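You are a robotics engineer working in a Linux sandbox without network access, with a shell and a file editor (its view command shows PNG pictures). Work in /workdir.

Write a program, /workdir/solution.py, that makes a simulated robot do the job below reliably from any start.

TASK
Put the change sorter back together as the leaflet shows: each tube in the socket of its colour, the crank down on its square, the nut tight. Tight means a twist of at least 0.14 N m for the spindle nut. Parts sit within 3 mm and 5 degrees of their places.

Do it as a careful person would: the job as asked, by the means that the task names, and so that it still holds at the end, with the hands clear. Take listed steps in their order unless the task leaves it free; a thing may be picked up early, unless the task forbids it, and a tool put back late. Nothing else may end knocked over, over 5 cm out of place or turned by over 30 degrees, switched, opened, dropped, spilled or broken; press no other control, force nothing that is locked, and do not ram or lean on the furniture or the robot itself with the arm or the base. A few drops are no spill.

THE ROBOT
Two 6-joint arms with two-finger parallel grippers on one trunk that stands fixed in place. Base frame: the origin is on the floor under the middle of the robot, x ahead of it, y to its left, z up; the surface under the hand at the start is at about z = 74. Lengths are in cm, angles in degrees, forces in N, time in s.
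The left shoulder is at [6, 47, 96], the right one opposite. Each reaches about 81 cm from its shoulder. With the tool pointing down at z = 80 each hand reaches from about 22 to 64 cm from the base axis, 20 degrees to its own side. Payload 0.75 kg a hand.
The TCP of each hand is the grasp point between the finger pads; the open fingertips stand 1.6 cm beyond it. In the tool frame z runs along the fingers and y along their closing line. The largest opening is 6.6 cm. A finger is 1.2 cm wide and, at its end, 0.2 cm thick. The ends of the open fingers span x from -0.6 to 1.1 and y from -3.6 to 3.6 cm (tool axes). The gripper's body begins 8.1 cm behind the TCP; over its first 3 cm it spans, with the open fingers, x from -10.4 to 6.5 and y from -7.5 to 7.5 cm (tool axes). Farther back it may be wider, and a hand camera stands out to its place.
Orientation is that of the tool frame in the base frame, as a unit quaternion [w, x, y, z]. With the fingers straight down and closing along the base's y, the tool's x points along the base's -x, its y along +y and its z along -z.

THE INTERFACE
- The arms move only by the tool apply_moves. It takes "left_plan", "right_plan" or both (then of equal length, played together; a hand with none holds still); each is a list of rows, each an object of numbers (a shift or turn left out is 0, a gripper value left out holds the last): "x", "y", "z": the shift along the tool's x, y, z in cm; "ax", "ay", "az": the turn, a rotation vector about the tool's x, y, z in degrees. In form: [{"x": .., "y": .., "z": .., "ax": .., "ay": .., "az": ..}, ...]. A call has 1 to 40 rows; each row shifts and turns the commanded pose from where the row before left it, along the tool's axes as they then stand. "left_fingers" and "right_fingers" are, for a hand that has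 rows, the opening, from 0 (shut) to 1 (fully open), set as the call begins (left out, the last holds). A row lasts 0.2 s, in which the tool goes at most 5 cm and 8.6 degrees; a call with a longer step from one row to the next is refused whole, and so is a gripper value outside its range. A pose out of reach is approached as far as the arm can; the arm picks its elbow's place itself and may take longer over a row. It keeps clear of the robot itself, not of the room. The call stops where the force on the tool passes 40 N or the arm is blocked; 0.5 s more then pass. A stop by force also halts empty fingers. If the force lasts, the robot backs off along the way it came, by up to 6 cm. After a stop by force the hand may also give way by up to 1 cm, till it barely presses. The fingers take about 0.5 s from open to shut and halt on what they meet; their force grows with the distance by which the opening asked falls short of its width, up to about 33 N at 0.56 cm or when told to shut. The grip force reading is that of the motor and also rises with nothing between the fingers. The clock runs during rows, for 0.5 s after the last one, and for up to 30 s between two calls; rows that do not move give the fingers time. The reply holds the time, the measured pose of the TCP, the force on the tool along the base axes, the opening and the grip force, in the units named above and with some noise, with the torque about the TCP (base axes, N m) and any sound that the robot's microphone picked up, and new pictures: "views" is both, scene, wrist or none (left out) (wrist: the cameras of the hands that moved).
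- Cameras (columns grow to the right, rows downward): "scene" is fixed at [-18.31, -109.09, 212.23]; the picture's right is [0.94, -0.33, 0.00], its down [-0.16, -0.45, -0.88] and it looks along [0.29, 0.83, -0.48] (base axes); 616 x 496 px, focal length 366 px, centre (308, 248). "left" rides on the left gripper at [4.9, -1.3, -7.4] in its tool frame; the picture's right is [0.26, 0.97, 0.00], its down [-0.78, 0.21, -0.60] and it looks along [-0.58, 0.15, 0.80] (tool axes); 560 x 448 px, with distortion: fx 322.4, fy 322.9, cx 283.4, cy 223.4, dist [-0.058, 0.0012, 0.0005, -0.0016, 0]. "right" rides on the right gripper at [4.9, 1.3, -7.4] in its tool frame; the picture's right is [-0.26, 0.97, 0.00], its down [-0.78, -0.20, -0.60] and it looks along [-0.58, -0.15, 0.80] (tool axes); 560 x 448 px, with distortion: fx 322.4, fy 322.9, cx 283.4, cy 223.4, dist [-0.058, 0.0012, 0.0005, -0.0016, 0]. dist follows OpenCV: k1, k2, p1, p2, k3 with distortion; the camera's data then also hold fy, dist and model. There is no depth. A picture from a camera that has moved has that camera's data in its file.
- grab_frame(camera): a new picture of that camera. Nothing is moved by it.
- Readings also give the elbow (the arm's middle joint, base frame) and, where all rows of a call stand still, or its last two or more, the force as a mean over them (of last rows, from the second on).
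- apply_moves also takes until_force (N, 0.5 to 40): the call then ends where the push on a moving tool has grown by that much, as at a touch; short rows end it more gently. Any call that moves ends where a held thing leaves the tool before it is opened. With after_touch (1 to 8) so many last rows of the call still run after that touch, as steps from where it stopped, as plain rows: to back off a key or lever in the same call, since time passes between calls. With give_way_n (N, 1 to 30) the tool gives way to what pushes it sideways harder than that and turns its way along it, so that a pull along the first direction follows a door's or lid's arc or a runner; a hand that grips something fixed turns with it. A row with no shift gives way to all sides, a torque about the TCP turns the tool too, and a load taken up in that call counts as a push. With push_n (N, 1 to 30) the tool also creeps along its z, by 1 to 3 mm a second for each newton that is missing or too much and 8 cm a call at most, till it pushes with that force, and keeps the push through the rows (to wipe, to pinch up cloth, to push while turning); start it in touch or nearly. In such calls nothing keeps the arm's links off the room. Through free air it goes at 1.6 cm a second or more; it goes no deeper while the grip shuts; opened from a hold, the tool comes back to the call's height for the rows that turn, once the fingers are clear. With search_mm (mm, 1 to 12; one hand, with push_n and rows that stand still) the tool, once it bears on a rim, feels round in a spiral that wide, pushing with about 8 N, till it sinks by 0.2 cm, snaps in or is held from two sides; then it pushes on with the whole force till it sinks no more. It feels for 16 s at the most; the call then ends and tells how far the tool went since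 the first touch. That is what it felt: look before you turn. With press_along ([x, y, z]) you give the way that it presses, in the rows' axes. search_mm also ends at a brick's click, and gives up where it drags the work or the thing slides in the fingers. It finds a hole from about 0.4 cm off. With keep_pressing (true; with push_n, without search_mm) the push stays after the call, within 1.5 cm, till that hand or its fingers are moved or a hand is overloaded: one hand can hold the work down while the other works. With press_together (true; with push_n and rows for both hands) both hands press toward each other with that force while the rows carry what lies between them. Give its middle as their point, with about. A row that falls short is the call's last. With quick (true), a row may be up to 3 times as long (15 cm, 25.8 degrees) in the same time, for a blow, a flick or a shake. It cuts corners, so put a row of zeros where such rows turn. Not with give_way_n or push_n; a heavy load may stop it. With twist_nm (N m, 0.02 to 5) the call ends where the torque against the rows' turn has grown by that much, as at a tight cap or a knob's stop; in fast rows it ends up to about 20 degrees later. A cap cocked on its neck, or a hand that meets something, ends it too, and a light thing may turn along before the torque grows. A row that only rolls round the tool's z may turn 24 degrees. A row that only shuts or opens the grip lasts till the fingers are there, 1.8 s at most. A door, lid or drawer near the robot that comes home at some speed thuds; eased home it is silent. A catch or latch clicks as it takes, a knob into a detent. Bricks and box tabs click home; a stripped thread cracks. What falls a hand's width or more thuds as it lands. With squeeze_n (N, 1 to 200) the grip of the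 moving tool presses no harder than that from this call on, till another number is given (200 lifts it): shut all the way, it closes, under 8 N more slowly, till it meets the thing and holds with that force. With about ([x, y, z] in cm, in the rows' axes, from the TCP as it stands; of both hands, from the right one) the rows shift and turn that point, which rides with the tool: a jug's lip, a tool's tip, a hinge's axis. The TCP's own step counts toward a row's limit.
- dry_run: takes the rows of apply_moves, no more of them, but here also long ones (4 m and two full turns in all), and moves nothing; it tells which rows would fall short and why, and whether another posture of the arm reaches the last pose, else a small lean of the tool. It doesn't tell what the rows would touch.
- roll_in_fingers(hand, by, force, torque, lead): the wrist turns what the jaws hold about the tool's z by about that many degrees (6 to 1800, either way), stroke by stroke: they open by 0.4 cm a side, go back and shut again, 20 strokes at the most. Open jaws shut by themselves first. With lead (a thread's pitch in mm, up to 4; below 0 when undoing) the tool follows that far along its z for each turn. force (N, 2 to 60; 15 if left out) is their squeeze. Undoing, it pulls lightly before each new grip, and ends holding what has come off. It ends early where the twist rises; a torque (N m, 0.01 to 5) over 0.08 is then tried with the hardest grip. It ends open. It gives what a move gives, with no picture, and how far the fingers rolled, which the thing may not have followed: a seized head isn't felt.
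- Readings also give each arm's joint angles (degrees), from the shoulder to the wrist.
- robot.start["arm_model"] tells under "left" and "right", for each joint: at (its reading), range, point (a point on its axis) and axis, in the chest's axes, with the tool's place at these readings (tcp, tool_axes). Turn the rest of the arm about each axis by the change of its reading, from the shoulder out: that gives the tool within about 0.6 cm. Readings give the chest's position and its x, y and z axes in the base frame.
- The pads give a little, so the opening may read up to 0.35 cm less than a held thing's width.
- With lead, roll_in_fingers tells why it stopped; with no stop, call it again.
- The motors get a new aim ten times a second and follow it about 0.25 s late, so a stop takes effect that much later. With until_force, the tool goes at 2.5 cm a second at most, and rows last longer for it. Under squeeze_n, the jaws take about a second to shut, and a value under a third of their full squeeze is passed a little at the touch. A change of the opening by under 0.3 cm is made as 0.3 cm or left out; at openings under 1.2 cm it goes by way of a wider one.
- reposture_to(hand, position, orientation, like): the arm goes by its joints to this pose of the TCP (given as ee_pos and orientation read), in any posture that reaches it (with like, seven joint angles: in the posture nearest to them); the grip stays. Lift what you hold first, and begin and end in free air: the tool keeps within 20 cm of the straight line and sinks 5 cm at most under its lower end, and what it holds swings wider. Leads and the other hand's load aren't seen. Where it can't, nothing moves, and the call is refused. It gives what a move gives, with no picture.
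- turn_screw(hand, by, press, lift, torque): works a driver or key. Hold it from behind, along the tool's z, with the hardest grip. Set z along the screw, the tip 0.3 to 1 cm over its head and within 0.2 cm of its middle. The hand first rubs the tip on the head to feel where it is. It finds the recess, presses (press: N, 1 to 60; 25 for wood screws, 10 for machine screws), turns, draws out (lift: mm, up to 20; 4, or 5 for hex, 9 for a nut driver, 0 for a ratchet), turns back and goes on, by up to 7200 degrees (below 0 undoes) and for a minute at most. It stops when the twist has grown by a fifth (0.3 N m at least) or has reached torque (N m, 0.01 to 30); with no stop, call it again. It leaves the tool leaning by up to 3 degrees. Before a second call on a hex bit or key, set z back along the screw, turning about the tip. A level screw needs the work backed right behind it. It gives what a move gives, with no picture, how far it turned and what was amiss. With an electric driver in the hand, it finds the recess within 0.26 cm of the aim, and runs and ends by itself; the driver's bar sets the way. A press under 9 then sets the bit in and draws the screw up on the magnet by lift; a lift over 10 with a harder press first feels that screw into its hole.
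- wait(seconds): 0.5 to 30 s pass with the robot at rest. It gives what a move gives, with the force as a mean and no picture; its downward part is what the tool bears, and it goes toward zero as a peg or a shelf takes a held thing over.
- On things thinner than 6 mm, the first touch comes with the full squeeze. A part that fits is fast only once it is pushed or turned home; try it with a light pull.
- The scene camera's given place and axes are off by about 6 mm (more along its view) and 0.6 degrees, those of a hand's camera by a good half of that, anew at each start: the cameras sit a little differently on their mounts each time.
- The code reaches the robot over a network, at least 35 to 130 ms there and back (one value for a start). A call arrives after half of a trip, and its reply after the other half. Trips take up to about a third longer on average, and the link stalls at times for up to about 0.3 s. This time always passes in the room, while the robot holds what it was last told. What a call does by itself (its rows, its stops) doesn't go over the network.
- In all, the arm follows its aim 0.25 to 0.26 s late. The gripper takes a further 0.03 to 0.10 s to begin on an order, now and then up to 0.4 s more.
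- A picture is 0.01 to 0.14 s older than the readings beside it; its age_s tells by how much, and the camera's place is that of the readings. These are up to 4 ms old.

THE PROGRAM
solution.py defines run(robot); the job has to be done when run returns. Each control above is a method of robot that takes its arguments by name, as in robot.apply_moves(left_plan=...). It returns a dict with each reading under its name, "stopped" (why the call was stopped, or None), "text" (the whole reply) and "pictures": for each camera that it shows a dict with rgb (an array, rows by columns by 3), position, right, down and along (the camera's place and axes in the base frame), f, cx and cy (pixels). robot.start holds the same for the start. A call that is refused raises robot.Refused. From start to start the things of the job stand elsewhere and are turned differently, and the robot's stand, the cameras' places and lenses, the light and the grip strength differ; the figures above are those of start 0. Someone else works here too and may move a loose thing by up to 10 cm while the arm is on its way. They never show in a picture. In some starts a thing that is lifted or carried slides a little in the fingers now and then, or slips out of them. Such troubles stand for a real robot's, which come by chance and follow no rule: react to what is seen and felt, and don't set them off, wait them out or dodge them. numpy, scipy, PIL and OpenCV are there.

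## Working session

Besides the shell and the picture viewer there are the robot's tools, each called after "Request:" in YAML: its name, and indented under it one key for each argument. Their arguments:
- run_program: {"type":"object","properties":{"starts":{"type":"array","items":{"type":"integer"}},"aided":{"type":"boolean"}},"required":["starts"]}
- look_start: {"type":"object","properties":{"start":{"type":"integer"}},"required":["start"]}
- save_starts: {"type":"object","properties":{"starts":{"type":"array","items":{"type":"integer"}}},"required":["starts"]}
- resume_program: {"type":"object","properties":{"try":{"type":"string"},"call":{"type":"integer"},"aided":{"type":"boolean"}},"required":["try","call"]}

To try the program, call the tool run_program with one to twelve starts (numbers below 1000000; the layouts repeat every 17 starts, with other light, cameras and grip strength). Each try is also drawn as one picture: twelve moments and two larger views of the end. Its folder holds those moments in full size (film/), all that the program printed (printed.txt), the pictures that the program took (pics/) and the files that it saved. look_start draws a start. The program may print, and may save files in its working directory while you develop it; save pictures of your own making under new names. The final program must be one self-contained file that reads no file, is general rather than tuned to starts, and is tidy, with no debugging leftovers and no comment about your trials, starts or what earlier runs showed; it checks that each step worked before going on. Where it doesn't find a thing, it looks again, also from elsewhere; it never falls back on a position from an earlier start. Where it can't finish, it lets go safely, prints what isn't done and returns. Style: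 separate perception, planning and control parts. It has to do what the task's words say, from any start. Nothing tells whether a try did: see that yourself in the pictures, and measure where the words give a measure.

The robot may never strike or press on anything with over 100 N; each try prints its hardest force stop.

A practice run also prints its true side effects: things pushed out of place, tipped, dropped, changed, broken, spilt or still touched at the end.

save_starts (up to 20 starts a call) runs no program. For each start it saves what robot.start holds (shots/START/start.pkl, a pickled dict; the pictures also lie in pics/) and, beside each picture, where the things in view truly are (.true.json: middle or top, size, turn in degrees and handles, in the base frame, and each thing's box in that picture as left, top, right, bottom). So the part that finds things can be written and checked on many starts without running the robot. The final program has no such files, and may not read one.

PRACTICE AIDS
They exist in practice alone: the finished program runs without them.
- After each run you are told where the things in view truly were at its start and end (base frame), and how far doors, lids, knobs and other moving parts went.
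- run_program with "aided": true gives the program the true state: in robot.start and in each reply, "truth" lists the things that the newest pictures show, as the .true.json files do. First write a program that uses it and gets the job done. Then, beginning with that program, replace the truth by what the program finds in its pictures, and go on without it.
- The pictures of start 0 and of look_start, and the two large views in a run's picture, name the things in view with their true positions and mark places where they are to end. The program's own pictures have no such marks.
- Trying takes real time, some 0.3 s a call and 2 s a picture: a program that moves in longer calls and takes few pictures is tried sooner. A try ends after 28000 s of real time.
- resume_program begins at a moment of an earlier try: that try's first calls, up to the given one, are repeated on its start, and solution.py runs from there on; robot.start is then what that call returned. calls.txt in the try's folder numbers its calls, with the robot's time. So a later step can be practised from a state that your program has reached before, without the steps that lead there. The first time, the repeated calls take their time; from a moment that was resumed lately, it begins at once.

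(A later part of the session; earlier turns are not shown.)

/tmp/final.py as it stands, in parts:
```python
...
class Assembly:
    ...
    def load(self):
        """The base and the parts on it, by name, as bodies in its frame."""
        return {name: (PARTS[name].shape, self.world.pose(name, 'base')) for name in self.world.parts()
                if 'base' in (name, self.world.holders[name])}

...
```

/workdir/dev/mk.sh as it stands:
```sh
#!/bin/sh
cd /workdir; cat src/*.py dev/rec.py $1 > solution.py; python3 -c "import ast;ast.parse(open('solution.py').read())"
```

View /workdir/v/a.png

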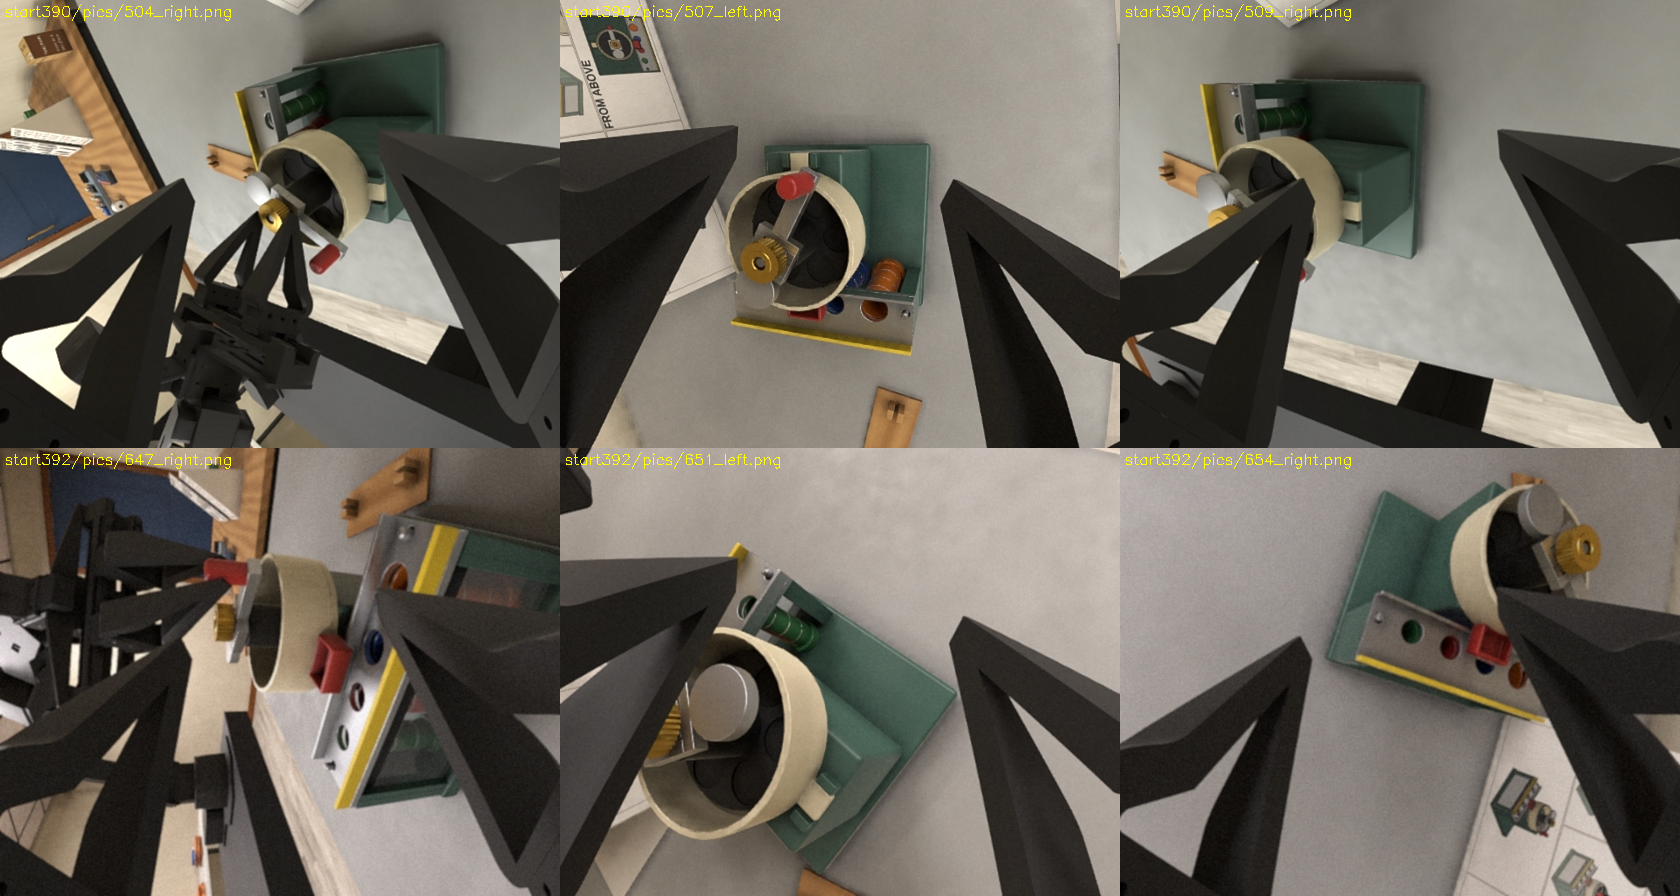

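```bash
cd /workdir; cat runs/058_start390/pics/507_left.json | head -c 600; echo; python3 - <<'EOF'
import cv2,glob,json,numpy as np
P=sorted(p for p in glob.glob('runs/058_start390/pics/*.json') if 'scene' not in p and 'true' not in p)
out=[]
for p in P:
    d=json.load(open(p))
    if 'position' not in d: continue
    c=np.array(d['position']);n=int(p.split('/')[-1][:3])
    if n>150: out.append((c[1]-0.5*abs(c[0]-52)-0.7*(c[2]-85),n,p))
best=sorted(out,reverse=True)
sel=[]
for b in best:
    if all(abs(b[1]-s[1])>18 for s in sel): sel.append(b)
sel=sorted(sel[:6],key=lambda s:s[1])
ims=[cv2.imread(s[2][:-4]+'png') for s in sel]
for im,s in zip(ims,sel): cv2.putText(im,s[2][-14:],(4,16),0,.5,(0,255,255),1)
cv2.imwrite('v/a.png',np.vstack([np.hstack(ims[:3]),np.hstack(ims[3:6])]))
EOF
```

```text
{"position": [39.4, -3.3, 110.09], "right": [-0.9308, 0.1689, -0.3244], "down": [0.0935, 0.9674, 0.2354], "along": [0.3536, 0.1887, -0.9162], "f": 322.4, "cx": 283.4, "cy": 223.4, "fy": 322.9, "dist": [-0.058, 0.0012, 0.0005, -0.0016, 0], "model": "radial", "age_s": 0.024}
```

View /workdir/v/a.png

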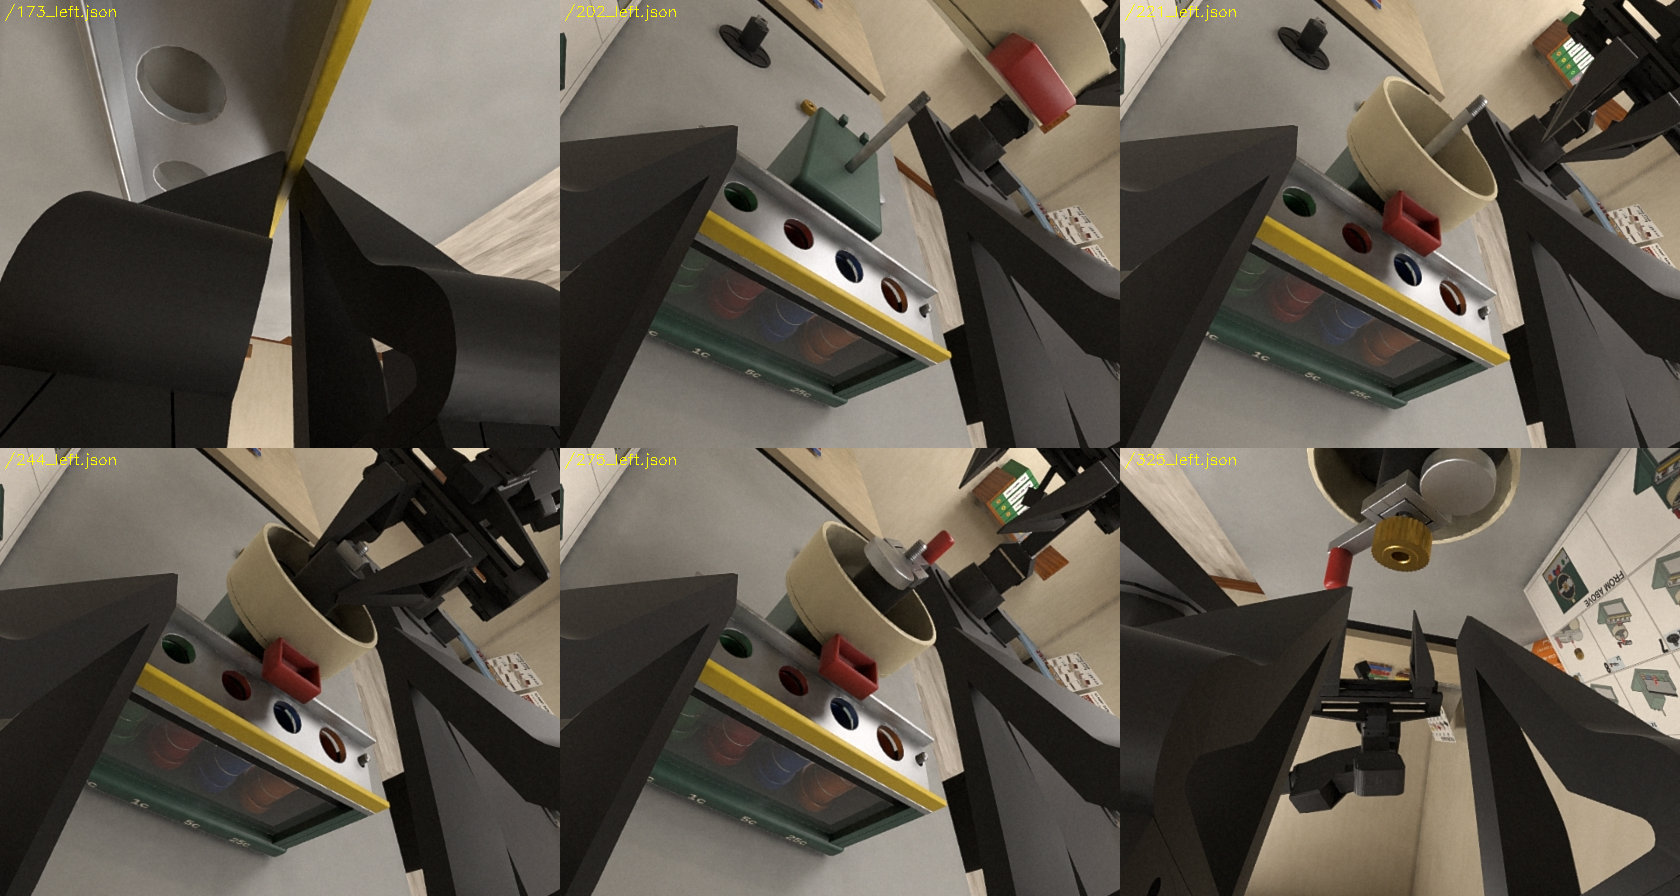

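```bash
cd /workdir; sh dev/mk.sh dev/e27.py
```

```text
(no output)
```

Request:
run_program:
  starts: [398,400,401,402,403,404,405,406,407,409,410,411]

```text
start 398: the program ran to its end; ended at 1084 s after 436 calls; force stops 0; side effects: none; picture: runs/059_start398/film.png
truly, at the start (base frame, cm): change sorter base middle [46.0, 2.3, 83.5], turned -86.0 degrees; dime tube middle [29.9, 31.3, 77.7], turned 167.0 degrees; penny tube middle [51.0, 29.9, 77.7], turned -18.0 degrees; nickel tube middle [32.1, 21.6, 77.7], turned -146.0 degrees; quarter tube middle [50.6, 43.5, 77.7], turned -39.0 degrees; front shield middle [62.1, 26.9, 78.2], turned -64.0 degrees; coin rail middle [42.3, 25.4, 74.8], turned -94.0 degrees; hopper bowl middle [41.8, -20.8, 75.9], turned 121.0 degrees; pocket disc middle [59.7, -34.0, 76.7], turned 85.0 degrees; hand crank middle [36.6, -37.0, 75.6], turned -76.0 degrees; spindle nut middle [28.9, -6.1, 74.7], turned 80.0 degrees; shield stand middle [62.3, 27.0, 75.1], turned -64.0 degrees
truly, at the end (base frame, cm): change sorter base middle [46.0, 2.3, 83.5], turned -86.0 degrees; dime tube middle [40.4, 7.6, 79.7], turned -116.0 degrees; penny tube middle [40.5, 4.0, 79.7], turned -8.0 degrees; nickel tube middle [40.8, 0.3, 79.7], turned 118.0 degrees; quarter tube middle [41.1, -3.6, 79.7], turned -163.0 degrees; front shield middle [38.1, 1.8, 79.8], turned -86.0 degrees; coin rail middle [39.9, 2.0, 84.6], turned -86.0 degrees; hopper bowl middle [47.3, 2.4, 87.7], turned -87.0 degrees; pocket disc middle [47.7, 2.4, 89.0], turned 48.0 degrees; hand crank middle [48.3, 3.1, 92.5], turned 49.0 degrees; spindle nut middle [47.7, 2.4, 92.5], turned 159.0 degrees

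start 400: the program ran to its end; ended at 1110 s after 449 calls; force stops 0; side effects: none; picture: runs/059_start400/film.png
truly, at the start (base frame, cm): change sorter base middle [49.1, 1.9, 83.5], turned -45.0 degrees; dime tube middle [61.8, 18.6, 77.7], turned -48.0 degrees; penny tube middle [30.7, 13.4, 77.7], turned -175.0 degrees; nickel tube middle [28.1, 18.5, 77.7], turned -120.0 degrees; quarter tube middle [28.8, 5.7, 77.7], turned -121.0 degrees; front shield middle [55.1, 28.3, 78.2], turned -90.0 degrees; coin rail middle [42.9, 25.3, 74.8], turned 126.0 degrees; hopper bowl middle [52.7, -21.0, 75.9], turned -103.0 degrees; pocket disc middle [51.5, -46.1, 76.7], turned 33.0 degrees; hand crank middle [39.7, -24.7, 75.6], turned -86.0 degrees; spindle nut middle [50.3, -32.4, 74.7], turned -156.0 degrees; shield stand middle [55.2, 28.3, 75.1], turned -90.0 degrees
truly, at the end (base frame, cm): change sorter base middle [49.0, 1.9, 83.5], turned -46.0 degrees; dime tube middle [41.2, 2.2, 79.7], turned -50.0 degrees; penny tube middle [43.8, -0.4, 79.7], turned 169.0 degrees; nickel tube middle [46.3, -3.0, 79.7], turned 158.0 degrees; quarter tube middle [49.1, -5.8, 79.7], turned 179.0 degrees; front shield middle [43.4, -3.7, 79.8], turned -46.0 degrees; coin rail middle [44.6, -2.4, 84.6], turned -46.0 degrees; hopper bowl middle [49.9, 2.8, 87.7], turned -47.0 degrees; pocket disc middle [50.2, 3.0, 89.0], turned 134.0 degrees; hand crank middle [50.8, 3.6, 92.5], turned 46.0 degrees; spindle nut middle [50.2, 3.1, 92.5], turned 4.0 degrees
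While fitting the disc: the disc is not where it was.

start 401: the program ran to its end; ended at 1256 s after 546 calls; force stops 0; side effects: none; picture: runs/059_start401/film.png
truly, at the start (base frame, cm): change sorter base middle [50.5, -0.3, 83.5], turned -86.0 degrees; dime tube middle [35.7, 6.1, 77.7], turned 157.0 degrees; penny tube middle [40.9, -16.4, 77.7], turned 82.0 degrees; nickel tube middle [37.0, 10.9, 77.7], turned 72.0 degrees; quarter tube middle [35.5, 22.6, 77.7], turned 106.0 degrees; front shield middle [54.2, 21.3, 78.2], turned -84.0 degrees; coin rail middle [44.7, 22.3, 74.8], turned 84.0 degrees; hopper bowl middle [53.0, -21.0, 75.9], turned -76.0 degrees; pocket disc middle [56.4, -36.2, 76.7], turned -63.0 degrees; hand crank middle [39.8, -37.4, 75.6], turned 79.0 degrees; spindle nut middle [33.4, -12.3, 74.7], turned -180.0 degrees; shield stand middle [54.4, 21.3, 75.1], turned -84.0 degrees
truly, at the end (base frame, cm): change sorter base middle [50.6, -0.3, 83.5], turned -86.0 degrees; dime tube middle [45.0, 5.0, 79.7], turned 131.0 degrees; penny tube middle [45.1, 1.3, 79.7], turned 115.0 degrees; nickel tube middle [45.4, -2.3, 79.7], turned 11.0 degrees; quarter tube middle [45.7, -6.2, 79.7], turned -11.0 degrees; front shield middle [42.6, -0.8, 79.8], turned -86.0 degrees; coin rail middle [44.5, -0.8, 84.6], turned -86.0 degrees; hopper bowl middle [51.8, -0.3, 87.7], turned -86.0 degrees; pocket disc middle [52.2, -0.3, 89.0], turned 50.0 degrees; hand crank middle [51.7, -0.9, 92.5], turned -130.0 degrees; spindle nut middle [52.3, -0.2, 92.5], turned -63.0 degrees
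While fitting the crank: the crank is not where it was.

start 402: the program ran to its end; ended at 1242 s after 526 calls; force stops 0; side effects: none; picture: runs/059_start402/film.png
truly, at the start (base frame, cm): change sorter base middle [53.7, 2.8, 83.5], turned -105.0 degrees; dime tube middle [38.2, 28.2, 77.7], turned 53.0 degrees; penny tube middle [36.2, 3.9, 77.7], turned -118.0 degrees; nickel tube middle [40.2, 20.7, 77.7], turned 72.0 degrees; quarter tube middle [43.3, 32.7, 77.7], turned -23.0 degrees; front shield middle [72.1, 24.3, 78.2], turned -110.0 degrees; coin rail middle [50.3, 25.4, 74.8], turned -93.0 degrees; hopper bowl middle [52.0, -24.5, 75.9], turned -8.0 degrees; pocket disc middle [58.2, -42.8, 76.7], turned 4.0 degrees; hand crank middle [36.4, -14.0, 75.6], turned 17.0 degrees; spindle nut middle [48.0, -35.7, 74.7], turned 126.0 degrees
truly, at the end (base frame, cm): change sorter base middle [53.3, -4.4, 83.5], turned -107.0 degrees; dime tube middle [50.0, 2.6, 79.7], turned -114.0 degrees; penny tube middle [48.9, -0.8, 79.7], turned -122.0 degrees; nickel tube middle [47.7, -4.4, 79.7], turned -42.0 degrees; quarter tube middle [46.6, -8.2, 79.7], turned -143.0 degrees; front shield middle [45.7, -2.0, 79.8], turned -107.0 degrees; coin rail middle [47.5, -2.6, 84.6], turned -107.0 degrees; hopper bowl middle [54.6, -4.8, 87.7], turned -106.0 degrees; pocket disc middle [54.9, -4.9, 89.0], turned 118.0 degrees; hand crank middle [55.6, -4.5, 92.5], turned 27.0 degrees; spindle nut middle [55.0, -4.9, 92.5], turned -72.0 degrees
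While fitting the quarter tube: the base is not where it was.
While fitting the shield: the fingers missed the shield.
While fitting the shield: the fingers missed the shield.
While fitting the shield: the shield is not where it was.
While fitting the shield: the shield has been moved.

start 403: the program ran to its end; ended at 1255 s after 559 calls; force stops 0; side effects: none; picture: runs/059_start403/film.png
truly, at the start (base frame, cm): change sorter base middle [54.9, 11.9, 83.5], turned -112.0 degrees; dime tube middle [33.5, 39.8, 77.7], turned 34.0 degrees; penny tube middle [35.8, 25.6, 77.7], turned -10.0 degrees; nickel tube middle [35.4, 30.7, 77.7], turned -52.0 degrees; quarter tube middle [37.8, 15.4, 77.7], turned -177.0 degrees; front shield middle [66.5, 37.0, 78.2], turned -115.0 degrees; coin rail middle [45.9, 40.0, 74.8], turned -115.0 degrees; hopper bowl middle [51.0, -14.8, 75.9], turned -81.0 degrees; pocket disc middle [50.3, -30.0, 76.7], turned -46.0 degrees; hand crank middle [38.7, -12.4, 75.6], turned 101.0 degrees; spindle nut middle [45.4, -4.4, 74.7], turned -94.0 degrees
truly, at the end (base frame, cm): change sorter base middle [54.9, 11.9, 83.5], turned -112.0 degrees; dime tube middle [52.1, 19.2, 79.7], turned 73.0 degrees; penny tube middle [50.7, 15.8, 79.7], turned 117.0 degrees; nickel tube middle [49.3, 12.3, 79.7], turned 24.0 degrees; quarter tube middle [47.9, 8.6, 79.7], turned 130.0 degrees; front shield middle [47.5, 14.9, 79.8], turned 68.0 degrees; coin rail middle [49.2, 14.2, 84.6], turned -112.0 degrees; hopper bowl middle [56.1, 11.5, 87.7], turned -113.0 degrees; pocket disc middle [56.4, 11.3, 89.0], turned -129.0 degrees; hand crank middle [55.8, 11.8, 92.5], turned 142.0 degrees; spindle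 nut middle [56.5, 11.3, 92.5], turned -53.0 degrees
While fitting the rail: the rail does not go in.
While fitting the bowl: the bowl does not go in.

start 404: the program ran to its end; ended at 1275 s after 519 calls; force stops 0; side effects: none; picture: runs/059_start404/film.png
truly, at the start (base frame, cm): change sorter base middle [45.2, 4.8, 83.5], turned -84.0 degrees; dime tube middle [48.9, 19.3, 77.7], turned 114.0 degrees; penny tube middle [37.9, 32.2, 77.7], turned -122.0 degrees; nickel tube middle [33.1, 33.1, 77.7], turned 17.0 degrees; quarter tube middle [59.1, 5.8, 77.7], turned -90.0 degrees; front shield middle [56.9, 29.9, 78.2], turned -103.0 degrees; coin rail middle [46.7, 31.9, 74.8], turned -98.0 degrees; hopper bowl middle [52.4, -20.2, 75.9], turned 89.0 degrees; pocket disc middle [37.2, -36.8, 76.7], turned 68.0 degrees; hand crank middle [30.5, 17.4, 75.6], turned 102.0 degrees; spindle nut middle [40.6, -15.2, 74.7], turned 87.0 degrees; shield stand middle [57.0, 29.9, 75.1], turned -103.0 degrees
truly, at the end (base frame, cm): change sorter base middle [45.4, 5.0, 83.5], turned -83.0 degrees; dime tube middle [39.4, 9.9, 79.7], turned 61.0 degrees; penny tube middle [39.8, 6.4, 79.7], turned 20.0 degrees; nickel tube middle [40.3, 2.7, 79.7], turned 147.0 degrees; quarter tube middle [40.8, -1.2, 79.7], turned 52.0 degrees; front shield middle [37.5, 4.1, 79.8], turned -83.0 degrees; coin rail middle [39.3, 4.3, 84.6], turned -83.0 degrees; hopper bowl middle [46.7, 5.3, 87.7], turned -83.0 degrees; pocket disc middle [47.0, 5.3, 89.0], turned -145.0 degrees; hand crank middle [46.4, 6.0, 92.5], turned 125.0 degrees; spindle nut middle [47.0, 5.2, 92.5], turned 85.0 degrees
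While fitting the bowl: the right arm was stopped (stopped in row 6 (right hand): the held thing left the tool; the commanded pose is now the measured one).

start 405: the program ran to its end; ended at 744 s after 247 calls; force stops 0; side effects: none; picture: runs/059_start405/film.png
truly, at the start (base frame, cm): change sorter base middle [54.9, -3.0, 83.5], turned -95.0 degrees; penny tube middle [35.7, 40.5, 77.7], turned 107.0 degrees; nickel tube middle [39.1, 9.3, 77.7], turned -42.0 degrees; quarter tube middle [32.2, 13.0, 77.7], turned -52.0 degrees; front shield middle [63.4, 17.5, 78.2], turned -97.0 degrees; coin rail middle [46.2, 24.9, 74.8], turned -69.0 degrees; hopper bowl middle [47.2, -24.5, 75.9], turned -38.0 degrees; pocket disc middle [59.6, -40.9, 76.7], turned -95.0 degrees; hand crank middle [43.3, -43.1, 75.6], turned -43.0 degrees; spindle nut middle [38.5, -6.6, 74.7], turned -63.0 degrees
truly, at the end (base frame, cm): change sorter base middle [54.8, -3.0, 83.5], turned -95.0 degrees; dime tube middle [50.1, 3.1, 79.7], turned -115.0 degrees; penny tube middle [49.7, -0.5, 79.7], turned -109.0 degrees; nickel tube middle [49.4, -4.2, 79.7], turned 27.0 degrees; quarter tube middle [49.0, -8.1, 79.7], turned -24.0 degrees; front shield middle [46.9, -2.3, 79.8], turned -95.0 degrees; coin rail middle [48.8, -2.4, 84.6], turned -95.0 degrees; hopper bowl middle [47.2, -24.5, 75.9], turned -38.0 degrees; pocket disc middle [59.6, -40.9, 76.7], turned -95.0 degrees; hand crank middle [43.3, -43.1, 75.6], turned -43.0 degrees; spindle nut middle [38.5, -6.6, 74.7], turned -63.0 degrees
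The dime tube is no longer in its place.
Stopped: not found: dime tube.

start 406: the program ran to its end; ended at 1350 s after 550 calls; force stops 0; side effects: none; picture: runs/059_start406/film.png
truly, at the start (base frame, cm): change sorter base middle [50.8, 4.2, 83.5], turned -86.0 degrees; dime tube middle [28.9, 33.2, 77.7], turned 101.0 degrees; penny tube middle [30.3, 27.6, 77.7], turned -73.0 degrees; nickel tube middle [34.2, 43.1, 77.7], turned 43.0 degrees; quarter tube middle [52.4, 32.5, 77.7], turned 154.0 degrees; front shield middle [60.7, 32.6, 78.2], turned -80.0 degrees; coin rail middle [44.2, 30.2, 74.8], turned -87.0 degrees; hopper bowl middle [60.8, -14.8, 75.9], turned 75.0 degrees; pocket disc middle [40.0, -14.5, 76.7], turned -26.0 degrees; hand crank middle [30.5, 3.3, 75.6], turned -89.0 degrees; spindle nut middle [38.3, -36.1, 74.7], turned -60.0 degrees; shield stand middle [60.8, 32.6, 75.1], turned -80.0 degrees
truly, at the end (base frame, cm): change sorter base middle [51.0, 4.5, 83.5], turned -85.0 degrees; dime tube middle [45.2, 9.5, 79.7], turned -83.0 degrees; penny tube middle [45.5, 6.0, 79.7], turned -142.0 degrees; nickel tube middle [45.8, 2.4, 79.7], turned -141.0 degrees; quarter tube middle [46.2, -1.5, 79.7], turned 51.0 degrees; front shield middle [43.1, 3.8, 79.8], turned -85.0 degrees; coin rail middle [44.8, 3.9, 84.6], turned -84.0 degrees; hopper bowl middle [52.3, 4.6, 87.7], turned -84.0 degrees; pocket disc middle [52.7, 4.7, 89.0], turned -25.0 degrees; hand crank middle [53.6, 4.4, 92.5], turned -25.0 degrees; spindle nut middle [52.7, 4.7, 92.5], turned 141.0 degrees
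While fitting the bowl: the bowl is not where it was.
While fitting the bowl: the bowl is not where it was.
While fitting the bowl: the bowl is not where it was.
While fitting the bowl: the bowl is not where it was.
While fitting the bowl: the bowl is not where it was.
While fitting the bowl: the bowl is not where it was.

start 407: the program ran to its end; ended at 1100 s after 454 calls; force stops 0; side effects: none; picture: runs/059_start407/film.png
truly, at the start (base frame, cm): change sorter base middle [52.0, 4.5, 83.5], turned 173.0 degrees; dime tube middle [60.0, 20.9, 77.7], turned 7.0 degrees; penny tube middle [53.0, 22.3, 77.7], turned -159.0 degrees; nickel tube middle [35.2, 17.9, 77.7], turned -147.0 degrees; quarter tube middle [31.1, 11.4, 77.7], turned 56.0 degrees; front shield middle [50.7, 35.2, 78.2], turned -108.0 degrees; coin rail middle [39.6, 37.8, 74.8], turned -83.0 degrees; hopper bowl middle [54.7, -14.1, 75.9], turned -102.0 degrees; pocket disc middle [60.9, -35.8, 76.7], turned 93.0 degrees; hand crank middle [36.3, -21.0, 75.6], turned -51.0 degrees; spindle nut middle [48.2, -29.4, 74.7], turned 129.0 degrees; shield stand middle [50.8, 35.1, 75.1], turned -108.0 degrees
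truly, at the end (base frame, cm): change sorter base middle [51.9, 4.4, 83.5], turned 172.0 degrees; dime tube middle [58.2, 8.9, 79.7], turned 15.0 degrees; penny tube middle [54.6, 9.4, 79.7], turned 92.0 degrees; nickel tube middle [50.9, 9.8, 79.7], turned -120.0 degrees; quarter tube middle [47.1, 10.4, 79.7], turned 153.0 degrees; front shield middle [53.0, 12.3, 79.8], turned 172.0 degrees; coin rail middle [52.7, 10.6, 84.6], turned 172.0 degrees; hopper bowl middle [51.7, 3.1, 87.7], turned 174.0 degrees; pocket disc middle [51.7, 2.7, 89.0], turned 52.0 degrees; hand crank middle [51.3, 2.0, 92.5], turned -125.0 degrees; spindle nut middle [51.7, 2.7, 92.5], turned -140.0 degrees; shield stand middle [50.6, 35.2, 75.1], turned -108.0 degrees

start 409: the program ran to its end; ended at 1854 s after 843 calls; force stops 0; side effects: none; picture: runs/059_start409/film.png
truly, at the start (base frame, cm): change sorter base middle [54.0, -0.4, 83.5], turned -6.0 degrees; dime tube middle [38.5, 35.0, 77.7], turned 16.0 degrees; penny tube middle [46.9, 41.7, 77.7], turned 174.0 degrees; nickel tube middle [51.2, 20.0, 77.7], turned -97.0 degrees; quarter tube middle [33.8, 2.6, 77.7], turned -138.0 degrees; front shield middle [69.4, 20.8, 78.2], turned -74.0 degrees; coin rail middle [36.2, 16.2, 74.8], turned -180.0 degrees; hopper bowl middle [52.9, -22.4, 75.9], turned -163.0 degrees; pocket disc middle [51.7, -44.9, 76.7], turned 21.0 degrees; hand crank middle [32.3, -17.6, 75.6], turned -24.0 degrees; spindle nut middle [41.3, -15.3, 74.7], turned 109.0 degrees; leaflet middle [77.6, -24.2, 87.3], turned -96.0 degrees
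truly, at the end (base frame, cm): change sorter base middle [54.5, -0.1, 83.5], turned -9.0 degrees; dime tube middle [47.7, -4.5, 79.9], turned 6.0 degrees; penny tube middle [50.6, -5.1, 80.0], turned 22.0 degrees; nickel tube middle [53.8, -5.9, 79.9], turned 134.0 degrees; front shield middle [53.3, -7.9, 79.8], turned -9.0 degrees; coin rail middle [46.6, -1.4, 81.6], turned -36.0 degrees; hopper bowl middle [54.7, 1.3, 87.7], turned -10.0 degrees; pocket disc middle [54.8, 1.7, 89.0], turned -53.0 degrees; hand crank middle [54.1, 1.2, 92.5], turned -143.0 degrees; spindle nut middle [54.8, 1.6, 92.5], turned 155.0 degrees
While fitting the rail: the rail does not go in.
While fitting the rail: the rail does not go in.
While fitting the rail: the rail does not go in.

start 410: the program ran to its end; ended at 955 s after 410 calls; force stops 0; side effects: none; picture: runs/059_start410/film.png
truly, at the start (base frame, cm): change sorter base middle [40.4, -5.1, 83.5], turned -173.0 degrees; dime tube middle [30.9, 28.4, 77.7], turned -133.0 degrees; penny tube middle [48.9, 8.5, 77.7], turned 119.0 degrees; nickel tube middle [21.4, 16.9, 77.7], turned -89.0 degrees; quarter tube middle [37.5, 10.4, 77.7], turned -168.0 degrees; front shield middle [53.0, 22.7, 78.2], turned -108.0 degrees; coin rail middle [40.3, 32.5, 74.8], turned 92.0 degrees; hopper bowl middle [49.4, -24.8, 75.9], turned -86.0 degrees; pocket disc middle [33.8, -40.5, 76.7], turned -114.0 degrees; hand crank middle [26.9, -22.4, 75.6], turned -13.0 degrees; spindle nut middle [58.4, -40.4, 74.7], turned -163.0 degrees; shield stand middle [53.1, 22.7, 75.1], turned -108.0 degrees
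truly, at the end (base frame, cm): change sorter base middle [40.4, -5.2, 83.5], turned -173.0 degrees; dime tube middle [45.3, 0.8, 79.7], turned 23.0 degrees; penny tube middle [41.7, 0.4, 79.7], turned 83.0 degrees; nickel tube middle [38.1, -0.1, 79.7], turned -32.0 degrees; quarter tube middle [34.2, -0.6, 79.7], turned -101.0 degrees; front shield middle [39.5, 2.7, 79.8], turned 7.0 degrees; coin rail middle [39.6, 1.0, 84.6], turned -173.0 degrees; hopper bowl middle [40.6, -6.5, 87.7], turned -174.0 degrees; pocket disc middle [40.6, -6.9, 89.0], turned 141.0 degrees; hand crank middle [40.1, -7.6, 92.5], turned -129.0 degrees

start 411: the program ran to its end; ended at 1168 s after 459 calls; force stops 0; side effects: none; picture: runs/059_start411/film.png
truly, at the start (base frame, cm): change sorter base middle [52.5, 6.2, 83.5], turned -96.0 degrees; dime tube middle [39.3, 18.9, 77.7], turned 33.0 degrees; penny tube middle [34.3, 28.5, 77.7], turned 148.0 degrees; nickel tube middle [29.4, 38.4, 77.7], turned -18.0 degrees; quarter tube middle [32.7, 4.0, 77.7], turned -27.0 degrees; front shield middle [58.9, 29.8, 78.2], turned -99.0 degrees; coin rail middle [47.0, 34.2, 74.8], turned 89.0 degrees; hopper bowl middle [49.1, -18.2, 75.9], turned -143.0 degrees; pocket disc middle [55.4, -35.3, 76.7], turned 17.0 degrees; hand crank middle [30.8, 16.1, 75.6], turned 111.0 degrees; spindle nut middle [35.9, -22.6, 74.7], turned -17.0 degrees
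truly, at the end (base frame, cm): change sorter base middle [52.5, 6.2, 83.5], turned -96.0 degrees; dime tube middle [47.7, 12.4, 79.7], turned -64.0 degrees; penny tube middle [47.4, 8.8, 79.7], turned 48.0 degrees; nickel tube middle [47.0, 5.0, 79.7], turned -142.0 degrees; quarter tube middle [46.7, 1.2, 79.7], turned -16.0 degrees; front shield middle [44.6, 7.0, 79.8], turned -96.0 degrees; coin rail middle [46.3, 6.9, 84.6], turned -96.0 degrees; hopper bowl middle [53.8, 6.0, 87.7], turned -95.0 degrees; pocket disc middle [54.2, 6.1, 89.0], turned -20.0 degrees; hand crank middle [55.0, 5.8, 92.5], turned -19.0 degrees; spindle nut middle [54.2, 6.0, 92.5], turned -58.0 degrees
While fitting the nut: the left arm was stopped (stopped in row 6 (left hand): the held thing left the tool; the commanded pose is now the measured one).
```

```bash
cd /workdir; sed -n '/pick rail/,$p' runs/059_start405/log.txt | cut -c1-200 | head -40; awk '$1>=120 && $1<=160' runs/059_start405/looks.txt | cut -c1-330
```

```text
133  300 pick rail left 3.24 lean 25 tip 0 base
140  312 grip rail 0.34 0.36 [-0.03 -0.00 0.03 | 0.0 0.1 -0.0]
142  314 station rail base left 1.50 0.00
147  328 CHECKPOINT hover rail
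149  331 aimed rail [-0.13 -0.14 1.43 | -0.5 0.2 0.2]
151  334 landed rail 0 [-0.07 -0.09 0.57 | -0.4 1.0 -0.1] -0.69 True
152  336 home rail [0.03 0.04 0.02 | -0.1 0.0 -0.1]
155  341 released rail True [-0.03 0.03 0.12 | 1.3 0.5 0.2] True
159  350 lose dime tube
243  736 DEFEAT dime tube not found: dime tube
243  736 DEFEAT rail not found: dime tube
247  744 UNDONE ['dime tube', 'rail', 'bowl', 'disc', 'crank', 'nut']
120 l:base 0.33/0.71/0.74 l:bowl 0.13/0.66/0.90 l:quar 0.33/0.67/0.00! l:nick 0.43/0.53/0.01! l:penn 0.50/0.74/0.55 l:shie 0.27/0.77/0.69 l:nut 0.38/0.83/0.86 r:base 0.77/0.60/0.85 r:rail 0.98/0.73/1.00 r:quar 0.66/0.86/0.68 r:dime 0.64/0.79/0.98 r:nick 0.66/0.81/1.00 r:penn 0.64/0.78/0.99 r:shie 0.85/0.61/0.92
122 l:base 0.30/0.70/0.74 l:quar 0.33/0.69/0.19! l:nick 0.40/0.55/0.20! l:penn 0.53/0.69/0.44 l:shie 0.27/0.73/0.77 l:nut 0.67/0.81/0.71 r:base 0.78/0.59/0.81 r:rail 0.98/0.73/1.00 r:quar 0.66/0.85/0.66 r:dime 0.64/0.74/0.84 r:nick 0.66/0.74/1.00 r:penn 0.64/0.72/0.96 r:shie 0.85/0.78/1.00
125 l:base 0.24/0.66/0.68 l:quar 0.12/0.68/0.00! l:dime 0.34/0.83/1.00 l:nick 0.44/0.63/0.40 l:penn 0.47/0.65/0.47 l:shie 0.27/0.63/0.72 l:nut 1.00/0.80/0.84 r:base 0.77/0.59/0.79 r:rail 0.98/0.73/1.00 r:quar 0.66/0.82/0.38 r:dime 0.64/0.65/0.47 r:nick 0.66/0.67/0.92 r:penn 0.64/0.69/0.54 r:shie 0.79/0.84/1.00
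127 l:base 0.19/0.54/0.54 l:dime 0.61/0.79/0.99 l:penn 0.45/0.66/0.67 l:shie 0.27/0.76/0.75 l:nut 1.00/0.77/0.74 r:base 0.75/0.59/0.81 r:rail 0.98/0.72/1.00 r:quar 0.66/0.80/0.34 r:dime 0.64/0.56/0.18! r:nick 0.66/0.57/0.80 r:penn 0.64/0.67/0.49 r:shie 0.70/0.78/1.00
129 l:base 0.17/0.48/0.66 l:dime 0.61/0.77/0.80 l:penn 0.27/0.74/0.83 l:shie 0.27/0.74/0.64 l:nut 1.00/0.76/0.99 r:base 0.72/0.57/0.82 r:rail 0.98/0.74/1.00 r:quar 0.60/0.73/0.27 r:dime 0.37/0.42/0.00! r:nick 0.42/0.55/0.76 r:penn 0.42/0.54/0.40 r:shie 0.64/0.71/0.99
133 l:base 0.34/0.65/0.92 l:bowl 0.22/0.67/1.00 l:quar 0.52/0.88/1.00 l:dime 0.56/0.86/0.94 l:nick 0.41/0.84/0.92 l:penn 0.70/0.80/0.90 l:shie 0.38/0.63/0.92 l:nut 1.00/0.78/1.00 l:cran 0.39/0.77/1.00 r:base 0.77/0.54/0.79 r:rail 0.98/0.74/1.00 r:quar 0.62/0.82/0.61 r:dime 0.59/0.61/0.56 r:nick 0.61/0.74/0.96 r:penn 0.58/0.67/0.
135 l:base 0.37/0.71/0.86 l:rail 0.72/0.74/1.00 l:stan 0.14/0.65/1.00
137 l:base 0.31/0.65/0.94 l:rail 0.72/0.67/1.00
142 l:rail 0.24/0.53/0.90
145 l:base 0.13/0.75/0.95 l:rail 0.24/0.75/0.87 l:shie 0.32/0.61/0.86 l:nut 1.00/0.81/0.63 r:base 0.83/0.54/0.75 r:bowl 0.16/0.85/1.00 r:rail 0.71/0.75/1.00 r:quar 0.31/0.75/0.24! r:dime 0.57/0.55/0.24! r:nick 0.60/0.65/0.76 r:penn 0.58/0.64/0.47 r:shie 0.68/0.65/0.98 r:nut 1.00/0.69/1.00
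147 l:rail 0.24/0.66/0.87 l:nut 1.00/0.81/0.70 r:base 0.85/0.53/0.75 r:bowl 0.16/0.86/1.00 r:rail 0.91/0.60/1.00 r:quar 0.29/0.62/0.09! r:dime 0.57/0.51/0.17! r:nick 0.61/0.59/0.70 r:penn 0.59/0.62/0.40 r:shie 0.68/0.71/0.98 r:nut 1.00/0.69/1.00
151 l:rail 0.24/0.73/0.87 l:nut 1.00/0.81/0.70 r:base 0.81/0.53/0.73 r:bowl 0.16/0.86/1.00 r:rail 0.86/0.56/1.00 r:quar 0.29/0.70/0.52 r:dime 0.57/0.41/0.07! r:nick 0.47/0.59/0.59 r:penn 0.55/0.51/0.48 r:shie 0.69/0.72/0.99 r:nut 1.00/0.70/1.00
155 l:base 0.20/0.73/0.96 l:bowl 0.18/0.62/1.00 l:rail 0.50/0.83/1.00 l:nut 1.00/0.81/0.80 l:cran 0.18/0.58/0.60 r:base 0.75/0.50/0.83 r:bowl 0.16/0.86/1.00 r:rail 0.96/0.67/1.00 r:dime 0.17/0.35/0.00! r:nick 0.15/0.66/0.62 r:penn 0.16/0.58/0.10! r:shie 0.67/0.74/1.00 r:nut 1.00/0.71/1.00
157 l:base 0.39/0.68/0.91 l:bowl 0.48/0.68/0.86 l:rail 0.97/0.81/0.72 l:stan 0.44/0.68/1.00
159 r:base 0.37/0.57/0.80 r:rail 0.89/0.62/1.00 r:stan 0.59/0.68/0.95 r:nut 0.85/0.63/1.00
```

```bash
cd /workdir; sed -n '/pick rail/,/done rail/p' runs/059_start409/log.txt | cut -c1-170; tail -3 runs/059_start409/log.txt
```

```text
193  505 pick rail left 2.45 lean 10 tip 0 table
200  520 grip rail 0.35 0.36 [0.02 -0.00 -0.01 | 0.0 -0.0 -0.0]
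202  523 station rail table left 0.54 0.00
206  532 CHECKPOINT hover rail
207  534 home rail [0.08 -0.07 0.08 | 0.0 -0.1 -0.2]
210  538 released rail True [-0.07 -0.09 -0.00 | -0.0 -0.0 -0.1] True
210  538 pick rail right 2.45 lean 20 tip 0 base
219  561 grip rail 0.35 0.36 [0.06 0.00 -0.01 | 0.0 0.1 0.0]
221  564 station rail base right 1.25 0.00
226  580 CHECKPOINT hover rail
228  583 aimed rail [0.17 0.14 1.95 | 0.3 -0.2 0.1]
230  586 landed rail 0 [-0.16 -0.22 0.18 | 0.7 6.9 -0.6] -1.08 False
234  593 aimed rail [-0.05 -0.11 1.66 | -0.0 0.1 -0.6]
236  596 landed rail 1 [-0.16 -0.20 0.67 | -0.2 3.6 -0.9] -0.59 False
240  603 aimed rail [-0.07 0.06 1.79 | 0.1 -0.0 -0.5]
242  606 landed rail 2 [-0.26 -0.23 0.26 | -0.4 7.0 -1.0] -1.00 False
246  612 aimed rail [0.02 -0.16 1.78 | 0.1 0.1 1.2]
248  616 landed rail 3 [-0.15 -0.24 1.12 | 0.4 2.6 0.7] -0.14 False
252  622 aimed rail [-0.07 -0.24 1.47 | -0.2 0.1 -1.1]
254  625 landed rail 4 [-0.23 -0.06 0.57 | 0.2 6.6 -1.2] -0.69 False
258  631 aimed rail [0.22 0.03 1.85 | 0.3 -0.0 -1.2]
260  635 landed rail 5 [-0.17 -0.10 0.63 | 0.6 6.0 -1.5] -0.63 False
263  640 aimed rail [0.09 0.11 1.84 | 0.2 0.0 1.1]
265  643 landed rail 6 [-0.18 -0.13 0.48 | 0.1 6.8 0.5] -0.78 False
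269  650 aimed rail [-0.13 0.10 1.68 | -0.1 0.1 0.6]
271  653 landed rail 7 [-0.08 0.18 1.04 | 0.5 0.0 0.9] -0.22 False
273  656 trouble in seat the rail does not go in
274  658 trouble the rail does not go in
276  659 station rail base right 1.42 0.00
280  666 CHECKPOINT hover rail
281  668 aimed rail [0.04 -0.01 1.70 | 0.0 0.0 -0.1]
283  672 landed rail 0 [-0.18 0.44 0.82 | 2.0 4.3 -0.0] -0.44 False
286  677 aimed rail [-0.05 0.02 1.71 | -0.0 0.1 0.3]
288  680 landed rail 1 [0.06 0.06 1.42 | 0.5 -0.2 -0.1] 0.16 False
292  686 aimed rail [-0.04 -0.08 1.76 | 0.1 0.1 -0.0]
294  690 landed rail 2 [-0.01 0.03 1.40 | 0.6 -0.1 0.1] 0.14 False
298  696 aimed rail [-0.04 -0.10 1.91 | 0.3 0.3 0.1]
300  699 landed rail 3 [0.08 -0.03 1.37 | 0.6 -0.1 0.3] 0.11 False
303  704 aimed rail [-0.14 -0.13 1.79 | -0.2 0.0 0.1]
305  707 landed rail 4 [0.13 0.03 1.41 | 0.8 -0.2 -0.0] 0.15 False
308  712 aimed rail [0.20 0.04 1.73 | 0.0 -0.1 2.6]
310  715 landed rail 5 [0.15 -0.06 1.43 | 0.5 -0.3 2.5] 0.17 False
314  721 aimed rail [-0.15 0.25 1.78 | -0.0 -0.1 -1.3]
316  724 landed rail 6 [-0.25 0.35 1.45 | 1.2 -0.2 -1.5] 0.19 False
319  729 aimed rail [-0.02 -0.10 1.67 | 0.2 -0.0 -0.7]
321  732 landed rail 7 [0.03 -0.08 1.50 | 0.5 -0.3 -0.9] 0.24 False
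323  735 trouble in seat the rail does not go in
324  737 trouble the rail does not go in
326  738 station rail base right 3.33 0.00
330  745 CHECKPOINT hover rail
331  747 aimed rail [0.07 0.04 1.86 | 0.2 -0.1 -0.2]
333  750 landed rail 0 [-0.39 0.43 1.57 | 3.4 -0.7 -0.9] 0.31 False
336  754 aimed rail [-0.01 0.07 1.80 | -0.2 -0.1 0.0]
338  758 landed rail 1 [0.16 0.16 1.61 | 1.3 -0.5 -0.5] 0.35 False
341  762 aimed rail [0.09 0.03 1.83 | 0.1 -0.1 -0.2]
343  766 landed rail 2 [0.20 0.09 1.61 | 1.4 -0.3 -0.7] 0.35 False
347  771 aimed rail [-0.08 -0.11 1.92 | 0.2 -0.1 1.0]
349  775 landed rail 3 [-0.00 0.05 1.61 | 1.5 -0.1 0.8] 0.35 False
353  780 aimed rail [-0.05 0.09 1.94 | 0.4 -0.0 1.3]
355  784 landed rail 4 [-0.06 -0.07 1.28 | 0.4 -0.2 1.0] 0.02 False
359  789 aimed rail [0.16 -0.07 1.93 | 0.1 -0.1 -1.4]
361  793 landed rail 5 [0.12 0.07 1.62 | 1.2 -0.2 -1.7] 0.36 False
365  798 aimed rail [0.01 -0.02 1.97 | 0.3 -0.2 1.1]
367  802 landed rail 6 [0.11 -0.15 1.27 | 0.5 -0.1 0.9] 0.01 False
371  807 aimed rail [0.14 -0.30 1.91 | 0.1 0.0 -0.7]
373  811 landed rail 7 [0.13 -0.46 1.03 | 0.2 0.1 -1.0] -0.23 False
375  814 trouble in seat the rail does not go in
376  815 trouble the rail does not go in
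378  817 station rail table right 0.54 0.00
382  826 CHECKPOINT hover rail
383  828 home rail [0.16 -0.11 0.15 | 0.3 -0.5 -0.2]
386  832 released rail True [0.00 0.15 -0.73 | 20.0 0.4 2.2] True
386  832 pick rail right 2.71 lean 20 tip 0 base
394  845 grip rail 0.35 0.36 [-0.00 -0.00 -0.03 | -0.0 -0.1 -0.0]
396  847 station rail base right 1.29 0.00
400  857 CHECKPOINT hover rail
402  860 aimed rail [0.08 0.03 1.91 | 0.1 -0.2 -0.0]
404  863 landed rail 0 [-0.19 -0.21 0.31 | -0.1 6.3 -0.4] -0.95 False
408  869 aimed rail [-0.06 0.00 1.58 | -0.1 0.4 0.1]
410  873 landed rail 1 [-0.13 -0.27 0.46 | -0.3 5.3 -0.4] -0.80 False
414  878 aimed rail [0.16 -0.04 1.78 | 0.2 -0.1 -0.6]
416  882 landed rail 2 [-0.03 -0.15 0.51 | 0.1 4.9 -1.0] -0.75 False
420  888 aimed rail [0.09 0.01 1.68 | -0.2 0.1 0.6]
422  891 landed rail 3 [-0.29 -0.35 0.41 | -0.4 5.9 0.4] -0.85 False
426  897 aimed rail [0.27 -0.28 1.67 | -0.3 0.2 0.8]
428  901 landed rail 4 [-0.00 -0.41 0.27 | -0.5 0.6 1.0] -0.99 True
429  903 home rail [0.14 -0.19 0.11 | 0.1 0.1 -0.4]
432  907 released rail True [0.23 -0.16 -0.01 | 5.3 0.9 0.3] True
432  907 CHECKPOINT done rail
831 1828 crank 18.00 14.77
833 1830 crank 13.50 10.77
843 1854 UNDONE ['rail']
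```

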